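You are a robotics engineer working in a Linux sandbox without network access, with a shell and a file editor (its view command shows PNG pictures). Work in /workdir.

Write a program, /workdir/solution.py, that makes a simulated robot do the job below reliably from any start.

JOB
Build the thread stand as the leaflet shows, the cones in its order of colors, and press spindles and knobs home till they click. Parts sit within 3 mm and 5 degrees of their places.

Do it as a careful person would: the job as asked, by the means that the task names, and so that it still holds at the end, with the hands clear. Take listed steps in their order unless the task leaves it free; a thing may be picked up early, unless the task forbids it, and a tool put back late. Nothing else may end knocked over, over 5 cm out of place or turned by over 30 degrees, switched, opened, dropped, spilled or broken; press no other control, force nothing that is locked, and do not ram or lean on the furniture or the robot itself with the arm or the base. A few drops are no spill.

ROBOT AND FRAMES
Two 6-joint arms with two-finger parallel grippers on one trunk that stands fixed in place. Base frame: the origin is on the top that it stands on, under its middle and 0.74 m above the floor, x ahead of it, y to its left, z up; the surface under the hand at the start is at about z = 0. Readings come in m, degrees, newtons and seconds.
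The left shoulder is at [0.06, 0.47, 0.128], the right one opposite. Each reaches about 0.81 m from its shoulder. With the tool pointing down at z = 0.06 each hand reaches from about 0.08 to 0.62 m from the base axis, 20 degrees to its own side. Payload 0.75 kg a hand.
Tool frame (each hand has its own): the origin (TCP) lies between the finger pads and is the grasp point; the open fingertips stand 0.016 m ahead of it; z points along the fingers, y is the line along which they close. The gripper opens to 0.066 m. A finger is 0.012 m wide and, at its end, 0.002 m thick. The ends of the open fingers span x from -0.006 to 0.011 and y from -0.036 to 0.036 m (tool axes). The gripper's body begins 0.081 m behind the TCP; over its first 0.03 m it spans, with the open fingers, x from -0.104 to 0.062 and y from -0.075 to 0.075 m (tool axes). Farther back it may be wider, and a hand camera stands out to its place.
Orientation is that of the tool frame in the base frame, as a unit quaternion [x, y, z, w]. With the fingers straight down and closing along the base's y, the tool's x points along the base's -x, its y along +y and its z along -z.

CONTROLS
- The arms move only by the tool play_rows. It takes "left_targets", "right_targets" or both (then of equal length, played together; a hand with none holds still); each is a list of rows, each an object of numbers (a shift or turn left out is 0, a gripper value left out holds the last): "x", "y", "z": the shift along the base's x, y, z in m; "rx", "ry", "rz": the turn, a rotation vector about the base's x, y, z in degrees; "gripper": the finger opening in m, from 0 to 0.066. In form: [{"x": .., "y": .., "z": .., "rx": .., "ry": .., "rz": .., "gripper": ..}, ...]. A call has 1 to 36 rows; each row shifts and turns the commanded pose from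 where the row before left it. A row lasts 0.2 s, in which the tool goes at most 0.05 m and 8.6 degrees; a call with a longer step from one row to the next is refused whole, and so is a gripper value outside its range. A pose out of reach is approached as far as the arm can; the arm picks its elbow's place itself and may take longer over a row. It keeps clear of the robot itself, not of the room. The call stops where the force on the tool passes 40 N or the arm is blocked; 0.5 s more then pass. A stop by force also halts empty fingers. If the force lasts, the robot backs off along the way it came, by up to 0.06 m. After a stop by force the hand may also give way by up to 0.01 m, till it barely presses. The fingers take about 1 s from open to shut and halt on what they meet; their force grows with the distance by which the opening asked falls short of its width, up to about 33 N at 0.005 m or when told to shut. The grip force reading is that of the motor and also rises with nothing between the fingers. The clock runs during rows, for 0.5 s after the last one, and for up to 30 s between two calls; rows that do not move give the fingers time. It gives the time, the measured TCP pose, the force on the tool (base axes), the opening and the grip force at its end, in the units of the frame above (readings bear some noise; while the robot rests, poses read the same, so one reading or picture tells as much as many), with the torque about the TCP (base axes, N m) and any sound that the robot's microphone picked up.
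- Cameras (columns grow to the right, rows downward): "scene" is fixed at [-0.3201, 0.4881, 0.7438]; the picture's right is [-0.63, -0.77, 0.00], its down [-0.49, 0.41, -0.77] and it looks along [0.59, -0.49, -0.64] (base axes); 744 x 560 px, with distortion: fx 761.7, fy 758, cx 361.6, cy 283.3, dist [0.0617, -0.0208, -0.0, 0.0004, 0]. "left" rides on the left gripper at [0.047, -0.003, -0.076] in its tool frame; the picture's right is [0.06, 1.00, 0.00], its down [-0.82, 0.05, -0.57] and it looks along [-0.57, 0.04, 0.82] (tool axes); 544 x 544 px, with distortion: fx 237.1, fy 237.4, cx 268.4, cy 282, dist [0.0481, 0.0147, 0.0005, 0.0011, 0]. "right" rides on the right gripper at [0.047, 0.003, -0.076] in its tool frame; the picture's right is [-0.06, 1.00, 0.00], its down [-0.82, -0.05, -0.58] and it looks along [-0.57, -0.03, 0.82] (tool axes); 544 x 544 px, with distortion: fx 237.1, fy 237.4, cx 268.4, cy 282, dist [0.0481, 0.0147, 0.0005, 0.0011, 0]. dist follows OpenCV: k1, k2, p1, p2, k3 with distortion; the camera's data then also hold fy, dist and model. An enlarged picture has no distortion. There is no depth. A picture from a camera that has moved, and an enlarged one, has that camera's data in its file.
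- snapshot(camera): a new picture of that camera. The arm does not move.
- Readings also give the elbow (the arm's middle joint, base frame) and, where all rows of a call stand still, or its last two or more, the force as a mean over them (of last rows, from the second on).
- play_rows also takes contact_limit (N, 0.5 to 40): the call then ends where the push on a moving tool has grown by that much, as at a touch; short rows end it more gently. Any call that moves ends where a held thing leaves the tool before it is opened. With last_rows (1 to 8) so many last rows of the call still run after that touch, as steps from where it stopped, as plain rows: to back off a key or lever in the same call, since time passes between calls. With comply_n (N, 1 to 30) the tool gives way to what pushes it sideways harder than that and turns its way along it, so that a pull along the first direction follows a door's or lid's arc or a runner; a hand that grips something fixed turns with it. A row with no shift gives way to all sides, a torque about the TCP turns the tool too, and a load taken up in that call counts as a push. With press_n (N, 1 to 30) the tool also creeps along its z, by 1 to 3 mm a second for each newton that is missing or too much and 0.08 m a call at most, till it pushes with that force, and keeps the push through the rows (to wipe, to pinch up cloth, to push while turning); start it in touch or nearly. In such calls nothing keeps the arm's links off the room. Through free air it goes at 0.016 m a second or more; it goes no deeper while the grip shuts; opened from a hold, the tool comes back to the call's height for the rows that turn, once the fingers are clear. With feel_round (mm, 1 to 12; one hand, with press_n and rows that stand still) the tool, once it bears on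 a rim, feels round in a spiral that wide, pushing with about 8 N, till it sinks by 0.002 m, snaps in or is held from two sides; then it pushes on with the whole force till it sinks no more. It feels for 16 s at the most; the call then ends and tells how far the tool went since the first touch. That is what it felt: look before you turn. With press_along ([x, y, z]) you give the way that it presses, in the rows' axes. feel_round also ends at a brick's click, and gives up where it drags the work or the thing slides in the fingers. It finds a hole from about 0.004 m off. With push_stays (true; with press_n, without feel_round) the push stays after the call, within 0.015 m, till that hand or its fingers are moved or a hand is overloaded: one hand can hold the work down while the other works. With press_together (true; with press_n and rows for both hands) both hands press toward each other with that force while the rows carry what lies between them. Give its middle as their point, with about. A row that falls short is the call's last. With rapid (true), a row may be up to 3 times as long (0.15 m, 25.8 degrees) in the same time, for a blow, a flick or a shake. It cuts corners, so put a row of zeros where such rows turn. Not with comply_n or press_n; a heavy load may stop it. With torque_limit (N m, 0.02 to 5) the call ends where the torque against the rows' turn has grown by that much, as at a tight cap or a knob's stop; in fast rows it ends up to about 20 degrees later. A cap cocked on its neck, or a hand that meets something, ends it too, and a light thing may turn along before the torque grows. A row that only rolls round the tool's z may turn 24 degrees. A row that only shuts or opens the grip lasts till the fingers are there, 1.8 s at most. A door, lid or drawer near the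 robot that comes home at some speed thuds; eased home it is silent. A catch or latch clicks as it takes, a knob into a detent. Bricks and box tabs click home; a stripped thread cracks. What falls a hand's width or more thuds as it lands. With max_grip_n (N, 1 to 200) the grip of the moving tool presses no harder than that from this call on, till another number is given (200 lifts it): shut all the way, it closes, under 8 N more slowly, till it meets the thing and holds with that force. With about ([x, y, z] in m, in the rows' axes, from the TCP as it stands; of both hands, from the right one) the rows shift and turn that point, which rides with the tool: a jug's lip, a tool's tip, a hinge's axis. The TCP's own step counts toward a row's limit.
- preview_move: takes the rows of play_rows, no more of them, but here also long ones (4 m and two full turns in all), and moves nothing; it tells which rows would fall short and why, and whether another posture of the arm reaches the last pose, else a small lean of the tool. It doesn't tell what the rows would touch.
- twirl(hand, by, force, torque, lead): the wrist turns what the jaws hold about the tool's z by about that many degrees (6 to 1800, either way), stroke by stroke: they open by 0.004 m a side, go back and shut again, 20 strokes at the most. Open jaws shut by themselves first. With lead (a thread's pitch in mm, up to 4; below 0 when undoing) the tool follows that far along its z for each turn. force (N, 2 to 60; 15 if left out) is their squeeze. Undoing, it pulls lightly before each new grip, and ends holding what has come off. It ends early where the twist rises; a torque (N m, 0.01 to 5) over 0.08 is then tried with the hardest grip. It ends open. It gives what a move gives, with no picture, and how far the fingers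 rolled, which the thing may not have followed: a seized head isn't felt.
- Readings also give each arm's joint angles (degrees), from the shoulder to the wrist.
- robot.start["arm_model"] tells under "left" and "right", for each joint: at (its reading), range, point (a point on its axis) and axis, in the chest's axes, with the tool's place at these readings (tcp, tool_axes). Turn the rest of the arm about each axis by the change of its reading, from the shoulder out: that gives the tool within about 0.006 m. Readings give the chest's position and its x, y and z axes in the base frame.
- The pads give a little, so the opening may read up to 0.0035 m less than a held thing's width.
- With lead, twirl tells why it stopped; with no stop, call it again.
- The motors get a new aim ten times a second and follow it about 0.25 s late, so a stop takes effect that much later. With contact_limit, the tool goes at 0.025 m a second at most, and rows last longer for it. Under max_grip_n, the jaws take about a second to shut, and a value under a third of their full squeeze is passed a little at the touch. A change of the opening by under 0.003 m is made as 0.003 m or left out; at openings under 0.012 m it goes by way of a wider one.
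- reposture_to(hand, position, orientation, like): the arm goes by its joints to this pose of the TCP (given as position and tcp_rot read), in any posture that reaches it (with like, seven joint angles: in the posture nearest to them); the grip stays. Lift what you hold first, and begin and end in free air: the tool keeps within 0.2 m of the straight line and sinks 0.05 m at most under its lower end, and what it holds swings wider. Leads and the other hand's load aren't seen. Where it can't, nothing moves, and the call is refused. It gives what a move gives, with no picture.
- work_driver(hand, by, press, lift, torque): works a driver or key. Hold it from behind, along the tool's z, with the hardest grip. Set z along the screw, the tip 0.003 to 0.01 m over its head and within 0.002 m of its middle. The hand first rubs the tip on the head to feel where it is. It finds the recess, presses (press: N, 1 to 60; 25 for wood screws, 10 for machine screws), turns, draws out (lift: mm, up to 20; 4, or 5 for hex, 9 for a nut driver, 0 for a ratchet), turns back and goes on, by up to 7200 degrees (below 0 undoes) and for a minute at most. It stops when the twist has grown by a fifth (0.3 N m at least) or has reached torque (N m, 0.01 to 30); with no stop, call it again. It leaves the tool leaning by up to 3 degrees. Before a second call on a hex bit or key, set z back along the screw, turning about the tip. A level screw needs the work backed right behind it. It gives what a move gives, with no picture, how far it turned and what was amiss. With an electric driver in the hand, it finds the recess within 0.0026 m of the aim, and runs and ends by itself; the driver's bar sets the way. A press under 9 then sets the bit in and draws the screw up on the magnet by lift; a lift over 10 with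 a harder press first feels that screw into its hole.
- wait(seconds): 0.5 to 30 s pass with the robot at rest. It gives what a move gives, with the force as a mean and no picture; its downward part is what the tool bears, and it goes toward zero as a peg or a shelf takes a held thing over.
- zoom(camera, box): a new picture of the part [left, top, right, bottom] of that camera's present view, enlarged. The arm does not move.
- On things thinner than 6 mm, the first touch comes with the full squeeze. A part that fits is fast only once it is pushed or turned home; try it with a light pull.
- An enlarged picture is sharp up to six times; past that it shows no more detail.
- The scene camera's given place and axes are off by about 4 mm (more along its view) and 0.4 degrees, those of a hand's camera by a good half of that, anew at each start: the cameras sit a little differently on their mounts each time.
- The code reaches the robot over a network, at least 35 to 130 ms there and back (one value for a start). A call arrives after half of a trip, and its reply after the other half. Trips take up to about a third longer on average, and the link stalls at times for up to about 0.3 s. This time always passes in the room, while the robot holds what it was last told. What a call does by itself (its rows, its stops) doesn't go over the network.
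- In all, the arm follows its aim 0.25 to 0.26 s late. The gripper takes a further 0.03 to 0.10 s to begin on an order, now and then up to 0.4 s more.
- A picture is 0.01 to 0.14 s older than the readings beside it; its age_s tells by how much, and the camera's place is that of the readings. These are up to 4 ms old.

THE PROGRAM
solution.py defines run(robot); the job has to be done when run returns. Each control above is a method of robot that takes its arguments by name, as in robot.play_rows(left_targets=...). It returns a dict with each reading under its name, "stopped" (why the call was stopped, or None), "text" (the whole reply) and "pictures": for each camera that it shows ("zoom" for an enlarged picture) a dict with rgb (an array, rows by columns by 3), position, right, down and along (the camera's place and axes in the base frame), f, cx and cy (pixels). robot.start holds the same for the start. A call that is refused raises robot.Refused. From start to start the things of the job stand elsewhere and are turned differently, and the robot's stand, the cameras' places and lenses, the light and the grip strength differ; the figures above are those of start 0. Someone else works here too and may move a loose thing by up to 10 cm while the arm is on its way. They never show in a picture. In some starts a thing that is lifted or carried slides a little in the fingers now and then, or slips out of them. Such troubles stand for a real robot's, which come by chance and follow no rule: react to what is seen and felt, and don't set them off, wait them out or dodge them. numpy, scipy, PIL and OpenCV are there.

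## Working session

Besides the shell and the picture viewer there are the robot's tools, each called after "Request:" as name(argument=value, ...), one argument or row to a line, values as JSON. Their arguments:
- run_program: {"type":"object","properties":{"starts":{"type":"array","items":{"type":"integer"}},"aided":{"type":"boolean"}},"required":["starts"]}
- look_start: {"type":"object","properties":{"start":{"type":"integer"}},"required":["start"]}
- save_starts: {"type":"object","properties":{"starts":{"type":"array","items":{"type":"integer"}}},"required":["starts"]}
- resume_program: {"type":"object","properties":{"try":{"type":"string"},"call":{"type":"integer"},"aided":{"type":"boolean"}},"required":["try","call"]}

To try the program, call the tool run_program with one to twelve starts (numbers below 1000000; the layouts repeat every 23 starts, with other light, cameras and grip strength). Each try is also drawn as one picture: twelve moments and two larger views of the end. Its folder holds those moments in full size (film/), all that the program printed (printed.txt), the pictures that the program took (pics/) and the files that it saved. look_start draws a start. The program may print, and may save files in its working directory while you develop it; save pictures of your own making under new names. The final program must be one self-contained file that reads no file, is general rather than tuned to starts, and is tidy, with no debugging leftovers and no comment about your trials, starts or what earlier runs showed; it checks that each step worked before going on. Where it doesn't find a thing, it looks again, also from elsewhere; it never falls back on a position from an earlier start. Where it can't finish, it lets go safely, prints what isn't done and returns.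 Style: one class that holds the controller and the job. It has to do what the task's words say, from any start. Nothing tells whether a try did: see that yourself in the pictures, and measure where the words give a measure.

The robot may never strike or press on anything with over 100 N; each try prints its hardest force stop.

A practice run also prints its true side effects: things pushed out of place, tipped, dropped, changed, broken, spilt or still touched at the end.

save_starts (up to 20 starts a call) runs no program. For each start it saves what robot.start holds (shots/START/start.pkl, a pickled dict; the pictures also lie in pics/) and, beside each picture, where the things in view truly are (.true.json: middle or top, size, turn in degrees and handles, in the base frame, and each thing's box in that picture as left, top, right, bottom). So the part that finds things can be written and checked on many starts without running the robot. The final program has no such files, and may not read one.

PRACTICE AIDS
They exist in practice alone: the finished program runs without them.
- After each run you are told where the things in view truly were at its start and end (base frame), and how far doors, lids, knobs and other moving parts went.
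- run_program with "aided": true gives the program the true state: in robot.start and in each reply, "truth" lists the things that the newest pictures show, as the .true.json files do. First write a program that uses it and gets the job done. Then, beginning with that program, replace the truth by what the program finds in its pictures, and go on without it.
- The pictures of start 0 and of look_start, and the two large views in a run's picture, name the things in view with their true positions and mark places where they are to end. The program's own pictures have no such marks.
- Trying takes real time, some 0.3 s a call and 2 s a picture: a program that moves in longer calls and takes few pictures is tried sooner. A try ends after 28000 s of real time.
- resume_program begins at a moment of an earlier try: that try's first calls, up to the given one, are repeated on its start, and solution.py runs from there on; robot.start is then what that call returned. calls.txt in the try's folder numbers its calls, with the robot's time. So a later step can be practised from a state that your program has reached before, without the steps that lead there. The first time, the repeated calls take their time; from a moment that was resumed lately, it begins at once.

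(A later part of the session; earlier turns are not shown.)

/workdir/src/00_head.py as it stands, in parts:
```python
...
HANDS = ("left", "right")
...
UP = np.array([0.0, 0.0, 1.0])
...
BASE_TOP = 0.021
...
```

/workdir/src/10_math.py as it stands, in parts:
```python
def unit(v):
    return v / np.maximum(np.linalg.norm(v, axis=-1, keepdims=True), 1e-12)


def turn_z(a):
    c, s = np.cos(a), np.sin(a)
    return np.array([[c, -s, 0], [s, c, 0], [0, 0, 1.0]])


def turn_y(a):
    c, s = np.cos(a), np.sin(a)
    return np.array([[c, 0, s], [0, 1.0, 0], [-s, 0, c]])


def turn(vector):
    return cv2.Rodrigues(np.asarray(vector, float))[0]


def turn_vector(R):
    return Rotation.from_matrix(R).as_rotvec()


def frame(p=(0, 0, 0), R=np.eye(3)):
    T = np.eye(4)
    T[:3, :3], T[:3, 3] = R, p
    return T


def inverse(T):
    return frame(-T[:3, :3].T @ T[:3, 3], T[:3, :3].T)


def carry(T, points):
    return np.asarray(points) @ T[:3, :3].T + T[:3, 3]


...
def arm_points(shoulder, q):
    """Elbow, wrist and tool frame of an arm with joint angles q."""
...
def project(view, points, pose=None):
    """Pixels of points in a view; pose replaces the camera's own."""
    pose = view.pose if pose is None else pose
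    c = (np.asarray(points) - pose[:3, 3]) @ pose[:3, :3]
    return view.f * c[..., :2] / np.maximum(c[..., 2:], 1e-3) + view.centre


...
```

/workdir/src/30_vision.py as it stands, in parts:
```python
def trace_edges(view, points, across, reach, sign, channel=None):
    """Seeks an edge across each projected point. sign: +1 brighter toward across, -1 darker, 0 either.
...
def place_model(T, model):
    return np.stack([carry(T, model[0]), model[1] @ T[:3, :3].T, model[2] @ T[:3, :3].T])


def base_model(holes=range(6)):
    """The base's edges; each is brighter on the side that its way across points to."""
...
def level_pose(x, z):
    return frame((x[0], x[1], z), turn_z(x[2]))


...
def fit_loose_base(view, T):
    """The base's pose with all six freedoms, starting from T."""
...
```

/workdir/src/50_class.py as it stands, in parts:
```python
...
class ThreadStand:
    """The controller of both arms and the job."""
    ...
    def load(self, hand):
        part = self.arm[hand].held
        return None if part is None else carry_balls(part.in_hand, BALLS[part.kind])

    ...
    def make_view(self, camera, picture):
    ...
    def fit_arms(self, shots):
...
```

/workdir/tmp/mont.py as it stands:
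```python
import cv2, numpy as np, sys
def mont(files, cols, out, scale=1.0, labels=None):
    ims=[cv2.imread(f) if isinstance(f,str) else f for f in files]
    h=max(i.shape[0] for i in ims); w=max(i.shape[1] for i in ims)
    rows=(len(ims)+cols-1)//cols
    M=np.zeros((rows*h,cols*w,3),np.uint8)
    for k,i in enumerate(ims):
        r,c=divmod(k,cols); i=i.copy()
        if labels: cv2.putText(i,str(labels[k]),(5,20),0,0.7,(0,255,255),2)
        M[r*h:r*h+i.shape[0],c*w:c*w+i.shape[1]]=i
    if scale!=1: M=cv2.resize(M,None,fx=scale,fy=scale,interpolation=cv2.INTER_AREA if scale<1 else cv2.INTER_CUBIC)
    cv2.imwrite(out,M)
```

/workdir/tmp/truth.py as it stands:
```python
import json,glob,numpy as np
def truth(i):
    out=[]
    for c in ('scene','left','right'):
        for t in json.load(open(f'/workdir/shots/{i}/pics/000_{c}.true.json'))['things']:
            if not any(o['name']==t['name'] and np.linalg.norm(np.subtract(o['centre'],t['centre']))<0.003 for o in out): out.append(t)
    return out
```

```bash
cd /workdir; cat > tmp/an4.py <<'E'
import sys,pickle,glob,re; sys.path.insert(0,'/workdir'); sys.path.insert(0,'/workdir/tmp')
import numpy as np
exec(''.join(open(f).read() for f in sorted(glob.glob('/workdir/src/[0-4]*.py'))))
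from truth import truth
np.set_printoptions(precision=2,suppress=True,linewidth=200)
def torques(sh,q):
    e,w,T=arm_points(sh,q); n=turn_z(q[0])[:,1]; g=-UP; c=w+0.11*T[:3,2]
    m=[(sh+(e-sh)*.6,0.8),(e+(w-e)*.5,0.75),(c,0.95)]
    t1=sum(k*np.cross(p-sh,g)@n for p,k in m); t2=sum(k*np.cross(p-e,g)@n for p,k in m[1:])
    f=unit(w-e); t3=0.95*np.cross(c-w,g)@f; a=(turn_z(q[0])@turn_y(q[1]+q[2])@turn_z(q[3]))[:,1]; t4=0.95*np.cross(c-w,g)@a
    return 9.81*np.array([0,t1,t2,t3,t4,0])
for run in sys.argv[1:]:
    shots,arm,base=pickle.load(open(run+'/cal.pkl','rb')); st=int(run.split('start')[1])%23
    b=[t for t in truth(st) if t['name']=='thread stand base'][0]
    spread=np.r_[np.tile([0.015, 0.008, 0.008, 0.025, 0.025, 0.025, 0.0025, 0.0025, 0.0025, 0.004, 0.004, 0.004], 2)]
    for mode in ('none','sag'):
        def misses(x):
            B=inverse(level_pose(x[24:27],BASE_TOP)); out=[x[:24]/spread,x[27:]/np.array([1,.005,.005,.02,.02,1])]
            for s in shots:
                k=12*(s.hand=='right'); a=arm[s.hand]; M=a.told_mount@frame(x[k+6:k+9],turn(x[k+9:k+12])); q=s.q+x[k:k+6]
                if mode=='sag': q=q+x[27:33]*torques(a.shoulder,s.q)
                D=B@arm_points(a.shoulder,q)[2]@M@s.base; out.append(s.root@np.r_[D[:3,3],turn_vector(D[:3,:3])])
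            return np.concatenate(out)
        r=least_squares(misses,np.r_[np.zeros(24),base[:2,3],np.arctan2(base[1,0],base[0,0]),np.zeros(6)],x_scale=0.01,loss='soft_l1',f_scale=2.5)
        e=r.fun[30:].reshape(-1,6); x=r.x
        print(st,mode,len(shots),'rms',np.sqrt((e**2).mean(0)),'sag deg/Nm',np.degrees(x[28:32]),'base err',(carry(level_pose(x[24:27],0),(0,-.006,0))[:2]-b['centre'][:2])*1e3,'mount',x[6:9]*1e3,x[18:21]*1e3)
E
python3 tmp/an4.py runs/010_start* runs/011_start*
```

```text
2 none 24 rms [0.77 0.81 0.73 0.83 0.42 0.49] sag deg/Nm [ 0. -0. -0.  0.] base err [-2.25 -0.27] mount [-3.79 -1.58  1.19] [0.56 0.6  3.99]
2 sag 24 rms [0.64 0.74 0.67 0.8  0.47 0.42] sag deg/Nm [ 0.01  0.08 -0.04 -0.15] base err [-2.49 -0.32] mount [-3.78 -1.38  1.  ] [0.55 0.79 3.77]
5 none 23 rms [1.06 0.84 1.03 2.16 1.06 0.81] sag deg/Nm [-0.  0. -0. -0.] base err [ 3.74 -2.51] mount [ 3.51 -0.88  1.35] [-0.95 -0.39  1.04]
5 sag 23 rms [1.08 0.85 0.96 2.06 1.1  0.79] sag deg/Nm [-0.01 -0.    0.03  0.08] base err [ 4.25 -2.52] mount [ 3.56 -1.06  1.53] [-1.03 -0.6   1.16]
18 none 24 rms [0.8  1.4  1.41 2.6  1.28 0.94] sag deg/Nm [-0.  0.  0.  0.] base err [2.94 1.01] mount [ 1.21 -0.38  2.9 ] [-0.46 -0.68 -2.23]
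18 sag 24 rms [0.7  0.96 1.52 2.26 1.23 0.93] sag deg/Nm [0.03 0.03 0.23 0.06] base err [1.51 1.05] mount [ 0.94 -0.66  3.73] [-0.14 -0.89 -1.85]
22 none 24 rms [0.95 0.98 1.19 1.73 1.07 0.74] sag deg/Nm [ 0. -0.  0. -0.] base err [1.14 1.49] mount [-2.67 -0.83 -1.13] [-1.11  0.62  5.68]
22 sag 24 rms [0.91 0.98 1.01 1.79 1.02 0.66] sag deg/Nm [-0.01  0.02  0.01  0.04] base err [1.84 1.56] mount [-2.57 -0.99 -1.  ] [-1.15  0.38  5.81]
20 none 24 rms [0.92 0.88 1.05 2.16 1.06 0.9 ] sag deg/Nm [ 0. -0.  0. -0.] base err [-2.84 -1.7 ] mount [ 1.38  0.5  -4.33] [ 0.3  -1.13  3.85]
20 sag 24 rms [0.87 0.69 1.25 1.99 1.06 0.8 ] sag deg/Nm [0.01 0.   0.15 0.08] base err [-3.45 -1.71] mount [ 1.18  0.32 -3.84] [ 0.56 -1.31  4.46]
6 none 24 rms [1.05 0.83 1.02 1.4  0.69 0.61] sag deg/Nm [0. 0. 0. 0.] base err [1.93 0.06] mount [ 0.94 -2.11  4.66] [-0.49  1.08 -1.18]
6 sag 24 rms [1.02 0.69 1.06 1.26 0.54 0.56] sag deg/Nm [ 0.02 -0.01  0.11  0.06] base err [1.18 0.13] mount [ 0.85 -2.15  4.76] [-0.36  0.9  -0.75]
```

```bash
cd /workdir; cat > tmp/off.py <<'E'
import sys,pickle,glob,json,re,os; sys.path.insert(0,'/workdir/tmp')
import numpy as np
exec(''.join(open(f).read() for f in sorted(glob.glob('/workdir/src/[0-8]*.py'))))
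from truth import truth
from mont import mont
np.set_printoptions(precision=2,suppress=True,linewidth=200)
def loadpic(path):
    j=json.load(open(path[:-4]+'.json')); j={k:(np.array(v,float) if isinstance(v,list) else v) for k,v in j.items()}
    j['rgb']=cv2.imread(path)[:,:,::-1].copy(); return j
class Fake:
    Refused=Exception
    def __init__(s,st): s.start=pickle.load(open(f'/workdir/shots/{st%23}/start.pkl','rb'))
E
cat > tmp/an5.py <<'E'
exec(open('/workdir/tmp/off.py').read())
import __main__ as M
base_model0=base_model
for run in sorted(glob.glob('runs/01[01]_start*')):
    shots,arm,base=pickle.load(open(run+'/cal.pkl','rb')); st=int(run.split('start')[1])
    s=ThreadStand(Fake(st)); s.base=base
    for h in HANDS: s.arm[h].told_mount=arm[h].told_mount; s.arm[h].mount=arm[h].mount; s.arm[h].zero=arm[h].zero
    views=[]
    for f in sorted(glob.glob(run+'/pics/*zoom.png')):
        p=loadpic(f)
        if p['rgb'].shape[0]!=544: continue
        for h in HANDS:
            v=s.make_view(h,p)
            if any(x.hand==h and abs(x.q-v.read_joints).max()<1e-6 for x in shots): views.append(v)
    for name,gam in (('g1',1),('g1.5',1.5),('g2.2',2.2)):
        sh=[]; R=[]
        for v in views:
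            v.grey=(255*(v.rgb.astype(np.float32).mean(2)/255)**gam)
            fit=fit_loose_base(v,base)
            sh.append(Record(hand=v.camera,q=v.read_joints,base=inverse(v.pose)@fit.pose,root=np.linalg.cholesky(np.linalg.inv(fit.cover+np.diag(np.square([2e-4]*3+[8e-4]*3)))).T))
            m=place_model(base,base_model()); e=trace_edges(v,m[0],m[1:],2,1); r=((e.pixels-project(v,m[0]))*e.normal).sum(1); r[~e.good]=np.nan
            R.append([np.nanmedian(r[a:b]) if np.isfinite(r[a:b]).any() else np.nan for a,b in ((0,60),(60,120),(120,156),(156,216),(216,246),(246,258),(258,402))])
        s2=ThreadStand(Fake(st)); s2.base=base
        for h in HANDS: s2.arm[h].told_mount=arm[h].told_mount
        s2.fit_arms(sh)
        print(st,name,len(sh),np.sqrt((s2.misses**2).mean(0)),'edge bias far,near,ends,strip in,strip out,strip ends,holes',np.nanmean(R,0))
E
python3 tmp/an5.py 2>&1 | sed 's/edge bias far,near,ends,strip in,strip out,strip ends,holes//'
```

```text
2 g1 24 [0.77 0.81 0.73 0.83 0.42 0.49]  [-0.09 -0.17  0.03 -0.06 -0.15 -0.15 -0.2 ]
2 g1.5 24 [0.8  0.8  0.71 0.78 0.44 0.47]  [-0.06 -0.11  0.05  0.01 -0.08 -0.09 -0.11]
2 g2.2 24 [0.84 0.78 0.71 0.81 0.5  0.46]  [-0.03 -0.04  0.07  0.07 -0.02 -0.03 -0.04]
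5 g1 23 [1.06 0.85 1.04 2.18 1.05 0.81]  [-0.32 -0.05 -0.   -0.16 -0.37 -0.3  -0.37]
5 g1.5 23 [1.05 0.81 0.8  1.53 0.6  0.52]  [-0.21  0.02  0.05 -0.02 -0.23 -0.16 -0.21]
5 g2.2 23 [1.06 0.87 0.71 1.32 0.48 0.59]  [-0.02  0.1   0.11  0.12 -0.09 -0.1  -0.05]
18 g1 24 [0.84 1.4  1.39 2.63 1.26 0.94]  [-0.25 -0.1   0.08 -0.15 -0.59 -0.55 -0.5 ]
18 g1.5 24 [0.77 1.19 1.16 1.86 1.   0.68]  [-0.16  0.03  0.17  0.04 -0.39 -0.34 -0.29]
18 g2.2 24 [0.78 1.12 1.06 1.08 0.88 0.62]  [-0.04  0.17  0.27  0.22 -0.2  -0.17 -0.08]
22 g1 24 [0.95 0.98 1.18 1.74 1.05 0.74]  [-0.16 -0.13  0.07 -0.1  -0.21 -0.27 -0.26]
22 g1.5 24 [0.88 1.02 1.06 1.47 0.84 0.59]  [-0.1  -0.07  0.12  0.02 -0.09 -0.14 -0.12]
22 g2.2 24 [0.86 1.01 0.96 1.32 0.74 0.53]  [-0.02  0.    0.19  0.14  0.03 -0.03 -0.01]
43 g1 24 [0.92 0.89 1.06 2.16 1.06 0.9 ]  [-0.2  -0.09  0.04 -0.16 -0.52 -0.47 -0.45]
43 g1.5 24 [0.83 0.68 0.81 1.32 0.54 0.47]  [-0.12  0.03  0.1   0.03 -0.33 -0.28 -0.23]
43 g2.2 24 [0.81 0.64 0.71 0.87 0.38 0.4 ]  [-0.03  0.15  0.16  0.2  -0.16 -0.11 -0.05]
6 g1 24 [1.05 0.83 1.02 1.4  0.69 0.61]  [-0.14 -0.11  0.   -0.11 -0.17 -0.16 -0.28]
6 g1.5 24 [1.1  0.77 1.02 1.23 0.67 0.52]  [-0.05 -0.06  0.05  0.01 -0.06 -0.04 -0.13]
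6 g2.2 24 [1.11 0.74 1.04 1.16 0.69 0.49]  [ 0.04  0.    0.1   0.12  0.06  0.08 -0.01]
```

```bash
cd /workdir && wc -l src/*.py exp/*.py && cat build.sh
```

```text
   33 src/00_head.py
   91 src/10_math.py
   71 src/20_shapes.py
  161 src/30_vision.py
  328 src/50_class.py
   38 exp/core.py
   23 exp/e1.py
   28 exp/e2.py
   23 exp/e3.py
   11 exp/e4.py
   20 exp/kin.py
   11 exp/t1.py
  838 total
#!/bin/bash
cd /workdir
if [ -n "$1" ]; then cat $(ls src/*.py | grep -v 99_) "$@" > solution.py; else cat src/*.py > solution.py; fi
python3 -m py_compile solution.py && wc -l solution.py
```

```bash
cd /workdir && cat src/00_head.py src/10_math.py src/20_shapes.py src/30_vision.py
```

```text
"""Builds the thread stand: spindles, felt pads, cones, guide posts, guide bar and knobs."""
from types import SimpleNamespace as Record

import cv2
import numpy as np
from scipy.optimize import least_squares
from scipy.spatial.transform import Rotation

HANDS = ("left", "right")
SIDE = {"left": 1.0, "right": -1.0}
UP = np.array([0.0, 0.0, 1.0])

# The arms: link lengths (m), joint limits and the half width of each joint's friction band (rad).
UPPER_ARM, UPPER_BEND, FOREARM, HAND = 0.30585, 0.19595, 0.3, 0.1997
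JOINT_LOW = np.radians([-170, -98, 24, -170, 12, -170])
JOINT_HIGH = np.radians([170, 67, 168, 170, 121, 170])
FRICTION = np.radians([0.2, 0.55, 0.35, 0.15, 0.18, 0.25])
OPEN = 0.066

# The stand's base, in its own axes: x along the holes from "1" to "4", y away from the number strip.
BASE_TOP = 0.021
HOLE_X = np.array([-0.148, -0.093, -0.031, 0.031, 0.093, 0.148])
HOLE_RADIUS = 0.0062

# The loose parts as (height, radius) outlines along their axes, from the foot up (m).
OUTLINE = {
    "spindle": ((0.0, 0.006), (0.096, 0.006)),
    "post": ((0.0, 0.006), (0.171, 0.006)),
    "pad": ((0.0, 0.024), (0.010, 0.024)),
    "cone": ((0.0, 0.022), (0.070, 0.012)),
    "knob": ((0.0, 0.009), (0.020, 0.009)),
}


def unit(v):
    return v / np.maximum(np.linalg.norm(v, axis=-1, keepdims=True), 1e-12)


def turn_z(a):
    c, s = np.cos(a), np.sin(a)
    return np.array([[c, -s, 0], [s, c, 0], [0, 0, 1.0]])


def turn_y(a):
    c, s = np.cos(a), np.sin(a)
    return np.array([[c, 0, s], [0, 1.0, 0], [-s, 0, c]])


def turn(vector):
    return cv2.Rodrigues(np.asarray(vector, float))[0]


def turn_vector(R):
    return Rotation.from_matrix(R).as_rotvec()


def frame(p=(0, 0, 0), R=np.eye(3)):
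    T = np.eye(4)
    T[:3, :3], T[:3, 3] = R, p
    return T


def inverse(T):
    return frame(-T[:3, :3].T @ T[:3, 3], T[:3, :3].T)


def carry(T, points):
    return np.asarray(points) @ T[:3, :3].T + T[:3, 3]


def shifted(T, by):
    return frame(T[:3, 3] + by, T[:3, :3])


def tool_axes(heading, lean=0.0):
    """Fingers down, leaning toward the heading; they close across it, the camera is behind."""
    return turn_z(heading) @ turn_y(np.pi - lean)


def arm_points(shoulder, q):
    """Elbow, wrist and tool frame of an arm with joint angles q."""
    waist = turn_z(q[0])
    elbow = shoulder + UPPER_ARM * (waist @ turn_y(q[1] + UPPER_BEND))[:, 2]
    fore = waist @ turn_y(q[1] + q[2])
    wrist = elbow + FOREARM * fore[:, 2]
    R = fore @ turn_z(q[3]) @ turn_y(q[4]) @ turn_z(q[5])
    return elbow, wrist, frame(wrist + HAND * R[:, 2], R)


def arm_angles(shoulder, T):
    """Joint angles for a tool frame, elbow up; the arm is stretched toward what is out of reach."""
    w = T[:3, 3] - HAND * T[:3, 2] - shoulder
    bend = np.arccos(np.clip((w @ w - UPPER_ARM ** 2 - FOREARM ** 2) / (2 * UPPER_ARM * FOREARM), -1, 1))
    lift = np.arctan2(np.hypot(w[0], w[1]), w[2]) - np.arctan2(FOREARM * np.sin(bend), UPPER_ARM + FOREARM * np.cos(bend))
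    waist = np.arctan2(w[1], w[0])
    M = (turn_z(waist) @ turn_y(lift + bend)).T @ T[:3, :3]
    return np.array([waist, lift - UPPER_BEND, bend + UPPER_BEND, np.arctan2(M[1, 2], M[0, 2]),
                     np.arccos(np.clip(M[2, 2], -1, 1)), np.arctan2(M[2, 1], -M[2, 0])])


def project(view, points, pose=None):
    """Pixels of points in a view; pose replaces the camera's own."""
    pose = view.pose if pose is None else pose
    c = (np.asarray(points) - pose[:3, 3]) @ pose[:3, :3]
    return view.f * c[..., :2] / np.maximum(c[..., 2:], 1e-3) + view.centre


def rays(view, pixels):
    n = (np.asarray(pixels, float) - view.centre) / view.f
    return unit(np.concatenate([n, np.ones(n.shape[:-1] + (1,))], -1) @ view.pose[:3, :3].T)


def on_level(view, pixels, z):
    """Where the lines of sight through the pixels meet the level z."""
    d, eye = rays(view, pixels), view.pose[:3, 3]
    return eye + d * (z - eye[2]) / np.minimum(d[..., 2:], -1e-3)


def sample(image, pixels, how=cv2.INTER_LINEAR):
    pixels = np.asarray(pixels, np.float32)
    flat = pixels if pixels.ndim == 3 else pixels.reshape(1, -1, 2)
    out = cv2.remap(image, np.clip(flat, -9, 9999), None, how, borderMode=cv2.BORDER_CONSTANT)
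    return out.reshape(pixels.shape[:-1] + image.shape[2:])


def balls_between(a, b, r_a, r_b=None):
    """A row of balls (x, y, z, radius) that fills a rod or a cone."""
    a, b, r_b = np.asarray(a, float), np.asarray(b, float), r_a if r_b is None else r_b
    n = int(np.ceil(np.linalg.norm(b - a) / (0.9 * min(r_a, r_b)))) + 1
    return np.linspace(np.r_[a, r_a], np.r_[b, r_b], n)


def balls_in_slab(x, y, z, r):
    xs, ys = (np.linspace(lo + r, hi - r, int(np.ceil((hi - lo) / (1.3 * r)))) for lo, hi in (x, y))
    return np.array([[a, b, z, r] for a in xs for b in ys])


def balls_in_ring(radius, z, r, n):
    a = np.arange(n) * 2 * np.pi / n
    return np.c_[radius * np.cos(a), radius * np.sin(a), np.full(n, z), np.full(n, r)]


def carry_balls(T, balls):
    return np.c_[carry(T, balls[:, :3]), balls[:, 3]]


BALLS = {
    "spindle": balls_between((0, 0, 0.005), (0, 0, 0.091), 0.0063),
    "post": balls_between((0, 0, 0.005), (0, 0, 0.166), 0.0063),
    "pad": np.r_[balls_in_ring(0.019, 0.005, 0.0055, 20), balls_in_ring(0.012, 0.005, 0.005, 8)],
    "cone": np.r_[balls_between((0, 0, 0.019), (0, 0, 0.050), 0.020, 0.016), [[0, 0, 0.061, 0.0105]],
                  balls_in_ring(0.017, 0.005, 0.005, 14)],
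    "knob": np.array([[0, 0, 0.009, 0.0095], [0, 0, 0.012, 0.0095]]),
    "bar": balls_in_slab((-0.16, 0.16), (-0.011, 0.011), 0.0045, 0.0055),
    "base": balls_in_slab((-0.168, 0.168), (-0.048, 0.036), -0.010, 0.0105),
    "rack": balls_in_slab((-0.068, 0.068), (-0.045, 0.045), 0.013, 0.013),
}


def hand_boxes(opening):
    """The gripper as boxes (middle, half size) in the tool frame."""
    w = 500 * opening
    finger = np.array([[-5, 9, w, w + 4, 11, 16], [-7, 10, w, w + 7, 5, 11], [-9, 12, w, w + 11, -1, 5],
                       [-13, 15, w + 1, w + 16, -10, -1], [-19, 20, w + 2, w + 23, -22, -10],
                       [-28, 28, w + 3, w + 29, -50, -22], [-21, 21, w + 5, w + 29, -78, -50]], float)
    body = np.array([[-28, 28, -77, 77, -102, -78], [20, 63, -12, 12, -90, -68],
                     [-113, -28, -26, 26, -138, -96], [-36, 36, -36, 36, -225, -100]], float)
    spans = np.r_[finger, finger[:, [0, 1, 3, 2, 4, 5]] * [1, 1, -1, -1, 1, 1], body].reshape(-1, 3, 2) / 1000
    return spans.mean(2), (spans[:, :, 1] - spans[:, :, 0]) / 2


def gap_to_boxes(boxes, T, balls):
    middle, half = boxes
    local = (balls[:, :3] - T[:3, 3]) @ T[:3, :3]
    near = np.linalg.norm(local - (-0.01, 0, -0.09), axis=1) - balls[:, 3] < 0.19
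    if not near.any():
        return 0.05
    out = np.abs(local[near, None] - middle) - half
    gaps = np.linalg.norm(np.maximum(out, 0), axis=2) + np.minimum(out.max(2), 0)
    return float((gaps.min(1) - balls[near, 3]).min())


def gap_to_link(a, b, radius, balls):
    s = np.clip((balls[:, :3] - a) @ (b - a) / ((b - a) @ (b - a)), 0, 1)
    return float((np.linalg.norm(balls[:, :3] - a - s[:, None] * (b - a), axis=1) - balls[:, 3]).min() - radius)


def gap_to_balls(these, balls):
    middle = these[:, :3].mean(0)
    span = (np.linalg.norm(these[:, :3] - middle, axis=1) + these[:, 3]).max()
    near = balls[np.linalg.norm(balls[:, :3] - middle, axis=1) - balls[:, 3] < span + 0.05]
    if not len(near):
        return 0.05
    return float((np.linalg.norm(these[:, None, :3] - near[:, :3], axis=2) - near[:, 3] - these[:, 3:]).min())


def trace_edges(view, points, across, reach, sign, channel=None):
    """Seeks an edge across each projected point. sign: +1 brighter toward across, -1 darker, 0 either.

    Gives the pixels found, the unit normals and which of them count."""
    image = view.grey if channel is None else channel
    at = project(view, points)
    sight = unit(points - view.pose[:3, 3])
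    along = project(view, points + 1e-4 * across[1]) - at
    normal = unit(np.c_[-along[:, 1], along[:, 0]])
    normal *= np.sign(((project(view, points + 1e-4 * across[0]) - at) * normal).sum(1) + 1e-12)[:, None]
    steps = np.arange(-reach - 1.0, reach + 1.01, 0.5)
    spots = at[:, None] + normal[:, None] * steps[:, None]
    sideways = np.c_[-normal[:, 1], normal[:, 0]][:, None]
    profile = sum(sample(image, spots + k * sideways, cv2.INTER_CUBIC) for k in (-1, 0, 1)) / 3
    slope = profile[:, 2:] - profile[:, :-2]
    sign = np.broadcast_to(sign, len(at))[:, None]
    slope = np.where(sign == 0, np.abs(slope), slope * sign)
    row, k = np.arange(len(at)), np.clip(slope.argmax(1), 1, slope.shape[1] - 2)
    a, b, c = slope[row, k - 1], slope[row, k], slope[row, k + 1]
    found = at + normal * (steps[k + 1] + 0.5 * np.clip(0.5 * (a - c) / np.minimum(a - 2 * b + c, -1e-6), -1, 1))[:, None]
    size = np.array(image.shape[::-1])
    shown = (at > 3).all(1) & (at < size - 4).all(1) & (sight @ view.pose[:3, 2] > 0.2) & (sample(view.free, at, cv2.INTER_NEAREST) > 0)
    strong = (found > 2).all(1) & (found < size - 3).all(1) & (b > 3) & (b >= a) & (b >= c)
    return Record(pixels=found, normal=normal, shown=shown, good=shown & strong)


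def line_model(a, b, n, toward):
    """Points along a straight edge, with the way across it and the way along it."""
    a, b = np.asarray(a, float), np.asarray(b, float)
    return np.stack([np.linspace(a, b, n), np.tile(toward, (n, 1)), np.tile(unit(b - a), (n, 1))])


def ring_model(middle, radius, n):
    a = np.arange(n) * 2 * np.pi / n
    out = np.c_[np.cos(a), np.sin(a), np.zeros(n)]
    return np.stack([middle + radius * out, out, np.cross(UP, out)])


def place_model(T, model):
    return np.stack([carry(T, model[0]), model[1] @ T[:3, :3].T, model[2] @ T[:3, :3].T])


def base_model(holes=range(6)):
    """The base's edges; each is brighter on the side that its way across points to."""
    lines = [line_model((-.158, .036, 0), (.158, .036, 0), 60, (0, -1, 0)),
             line_model((-.158, -.048, 0), (.158, -.048, 0), 60, (0, 1, 0)),
             line_model((-.168, -.038, 0), (-.168, .026, 0), 18, (1, 0, 0)),
             line_model((.168, -.038, 0), (.168, .026, 0), 18, (-1, 0, 0)),
             line_model((-.118, -.03, .0003), (.118, -.03, .0003), 60, (0, 1, 0)),
             line_model((-.118, -.045, .0003), (.118, -.045, .0003), 30, (0, -1, 0)),
             line_model((-.12, -.043, .0003), (-.12, -.032, .0003), 6, (-1, 0, 0)),
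             line_model((.12, -.043, .0003), (.12, -.032, .0003), 6, (1, 0, 0))]
    return np.concatenate(lines + [ring_model((HOLE_X[k], 0, 0), HOLE_RADIUS, 24) for k in holes], 1)


def fit_edges(views, model_at, x, spread, reaches, least=12):
    """Fits the parameters x of an edge model; spread is how far each is expected to be off.

    model_at(x, view) gives the placed model and its signs; reaches are search widths in m."""
    x0 = x = np.asarray(x, float)
    spread = np.broadcast_to(spread, x.shape)
    for reach in reaches:
        seen = []
        for view in views:
            model, sign = model_at(x, view)
            scale = view.f / np.median(np.abs((model[0] - view.pose[:3, 3]) @ view.pose[:3, 2]))
            seen.append((view, trace_edges(view, model[0], model[1:], max(1.5, reach * scale), sign), max(0.3, reach * scale / 6)))
        if sum(e.good.sum() for _, e, _ in seen) < least:
            return Record(x=x, share=0.0, count=0, root=None)

        def misses(x):
            return [((project(v, model_at(x, v)[0][0][e.good]) - e.pixels[e.good]) * e.normal[e.good]).sum(1) for v, e, _ in seen]

        noise = np.concatenate([np.full(e.good.sum(), s) for _, e, s in seen])
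        for _ in range(3):
            miss = np.concatenate(misses(x))
            J = np.stack([(np.concatenate(misses(x + 1e-3 * d)) - miss) / 1e-3 for d in np.diag(spread)], 1)
            step = np.zeros(len(x))
            for _ in range(6):
                weight = 1 / (noise ** 2 + (miss + J @ step) ** 2)
                H = J.T @ (J * weight[:, None]) / 4 + np.eye(len(x))
                step = -np.linalg.solve(H, J.T @ (weight * miss) / 4 + (x - x0) / spread)
            x = x + step * spread
            if np.abs(J @ step).max() < 0.5:
                break
    count = int((np.abs(np.concatenate(misses(x))) < np.maximum(0.7, 2 * noise)).sum())
    return Record(x=x, share=count / sum(e.shown.sum() for _, e, _ in seen), count=count, cover=np.linalg.inv(H) * np.outer(spread, spread))


def top_view(view, z, corner, size, step, image=None):
    """The picture as seen from straight above, for things at the level z: rows are x, columns y."""
    x, y = (corner[k] + step * np.arange(int(size[k] / step)) for k in (0, 1))
    points = np.stack(np.broadcast_arrays(x[:, None], y[None, :], z), -1)
    pixels = project(view, points)
    ahead = unit(points - view.pose[:3, 3]) @ view.pose[:3, 2] > 0.3
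    return sample(view.grey if image is None else image, pixels), (sample(view.free, pixels, cv2.INTER_NEAREST) > 0) & ahead


def level_pose(x, z):
    return frame((x[0], x[1], z), turn_z(x[2]))


def dark_spots(view):
    """Pixels of small round dark spots on a light ground."""
    size = int(0.03 * view.f / max(view.pose[2, 3], 0.1)) | 1
    ground = cv2.morphologyEx(view.grey, cv2.MORPH_CLOSE, cv2.getStructuringElement(cv2.MORPH_RECT, (size, size)))
    mask = (view.grey < 0.68 * ground) & (ground > 0.65 * np.percentile(view.grey, 97)) & (view.free > 0)
    _, _, stats, middles = cv2.connectedComponentsWithStats(mask.astype(np.uint8))
    area = stats[:, 4] * (np.linalg.norm(on_level(view, middles, BASE_TOP) - view.pose[:3, 3], axis=1) / view.f) ** 2
    return middles[(stats[:, 4] > 8) & (stats[:, 4] > 0.55 * stats[:, 2] * stats[:, 3]) & (area > 2e-5) & (area < 4e-4)]


def fit_loose_base(view, T):
    """The base's pose with all six freedoms, starting from T."""
    model = base_model()
    fit = fit_edges([view], lambda x, _: (place_model(T @ frame(x[:3], turn(x[3:])), model), 1), np.zeros(6),
                    (0.02, 0.02, 0.02, 0.1, 0.1, 0.1), (0.006, 0.004, 0.002, 0.001, 0.0005, 0.0005), 60)
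    fit.pose = T @ frame(fit.x[:3], turn(fit.x[3:]))
    return fit


def spot_base(view, near=None):
    """Finds the empty base by its row of holes, in a view whose pose may be some degrees off."""
    pixels = dark_spots(view)
    spots = on_level(view, pixels, BASE_TOP)
    guesses = []
    for i, j in zip(*np.nonzero(np.abs(np.linalg.norm(spots[:, None] - spots, axis=2) / 0.121 - 1) < 0.25)):
        for k in range(4):
            step = (spots[j] - spots[i]) / (HOLE_X[k + 2] - HOLE_X[k])
            holes = spots[i] + (HOLE_X - HOLE_X[k])[:, None] * step
            T = frame(holes.mean(0), turn_z(np.arctan2(step[1], step[0])))
            if near is not None and (T[:3, 0] @ near[:3, 0] < 0.95 or np.linalg.norm(T[:3, 3] - near[:3, 3]) > 0.06):
                continue
            gaps = np.linalg.norm(holes[:, None] - spots, axis=2)
            hit = gaps.min(1) < 0.016
            strip, beside = (sample(view.grey, project(view, carry(T, [(x, y, 0) for x in np.linspace(-0.1, 0.1, 15)]))) for y in (-0.0375, 0.018))
            dark = ((strip < 0.6 * beside) & (strip > 0)).mean()
            if hit.sum() >= 4 and dark > 0.3:
                guesses.append((hit.sum() + 2 * dark, T, hit, pixels[gaps.argmin(1)[hit]]))
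    best, tried = None, set()
    for _, T, hit, matched in sorted(guesses, key=lambda g: -g[0]):
        key = hit.tobytes() + matched.tobytes()
        if key in tried or len(tried) == 5:
            continue
        tried.add(key)
        holes, eye = np.c_[HOLE_X, np.zeros((6, 2))][hit], view.pose[:3, 3]

        def moved(x):
            swing = frame(eye, turn(x[:3])) @ frame(-eye)
            return swing @ shifted(T, x[3:6]) @ frame(R=turn_z(x[6]))

        x = least_squares(lambda x: np.r_[(project(view, carry(moved(x), holes)) - matched).ravel() / 0.5,
                                         x / (0.04, 0.04, 0.04, 0.1, 0.1, 0.004, 0.1)], np.zeros(7), x_scale=0.01).x
        fit = fit_loose_base(view, moved(x))
        if fit.share > 0.6 and fit.count > 130 and (best is None or fit.count > best.count):
            best = fit
            if fit.share > 0.8:
                break
    return best
```

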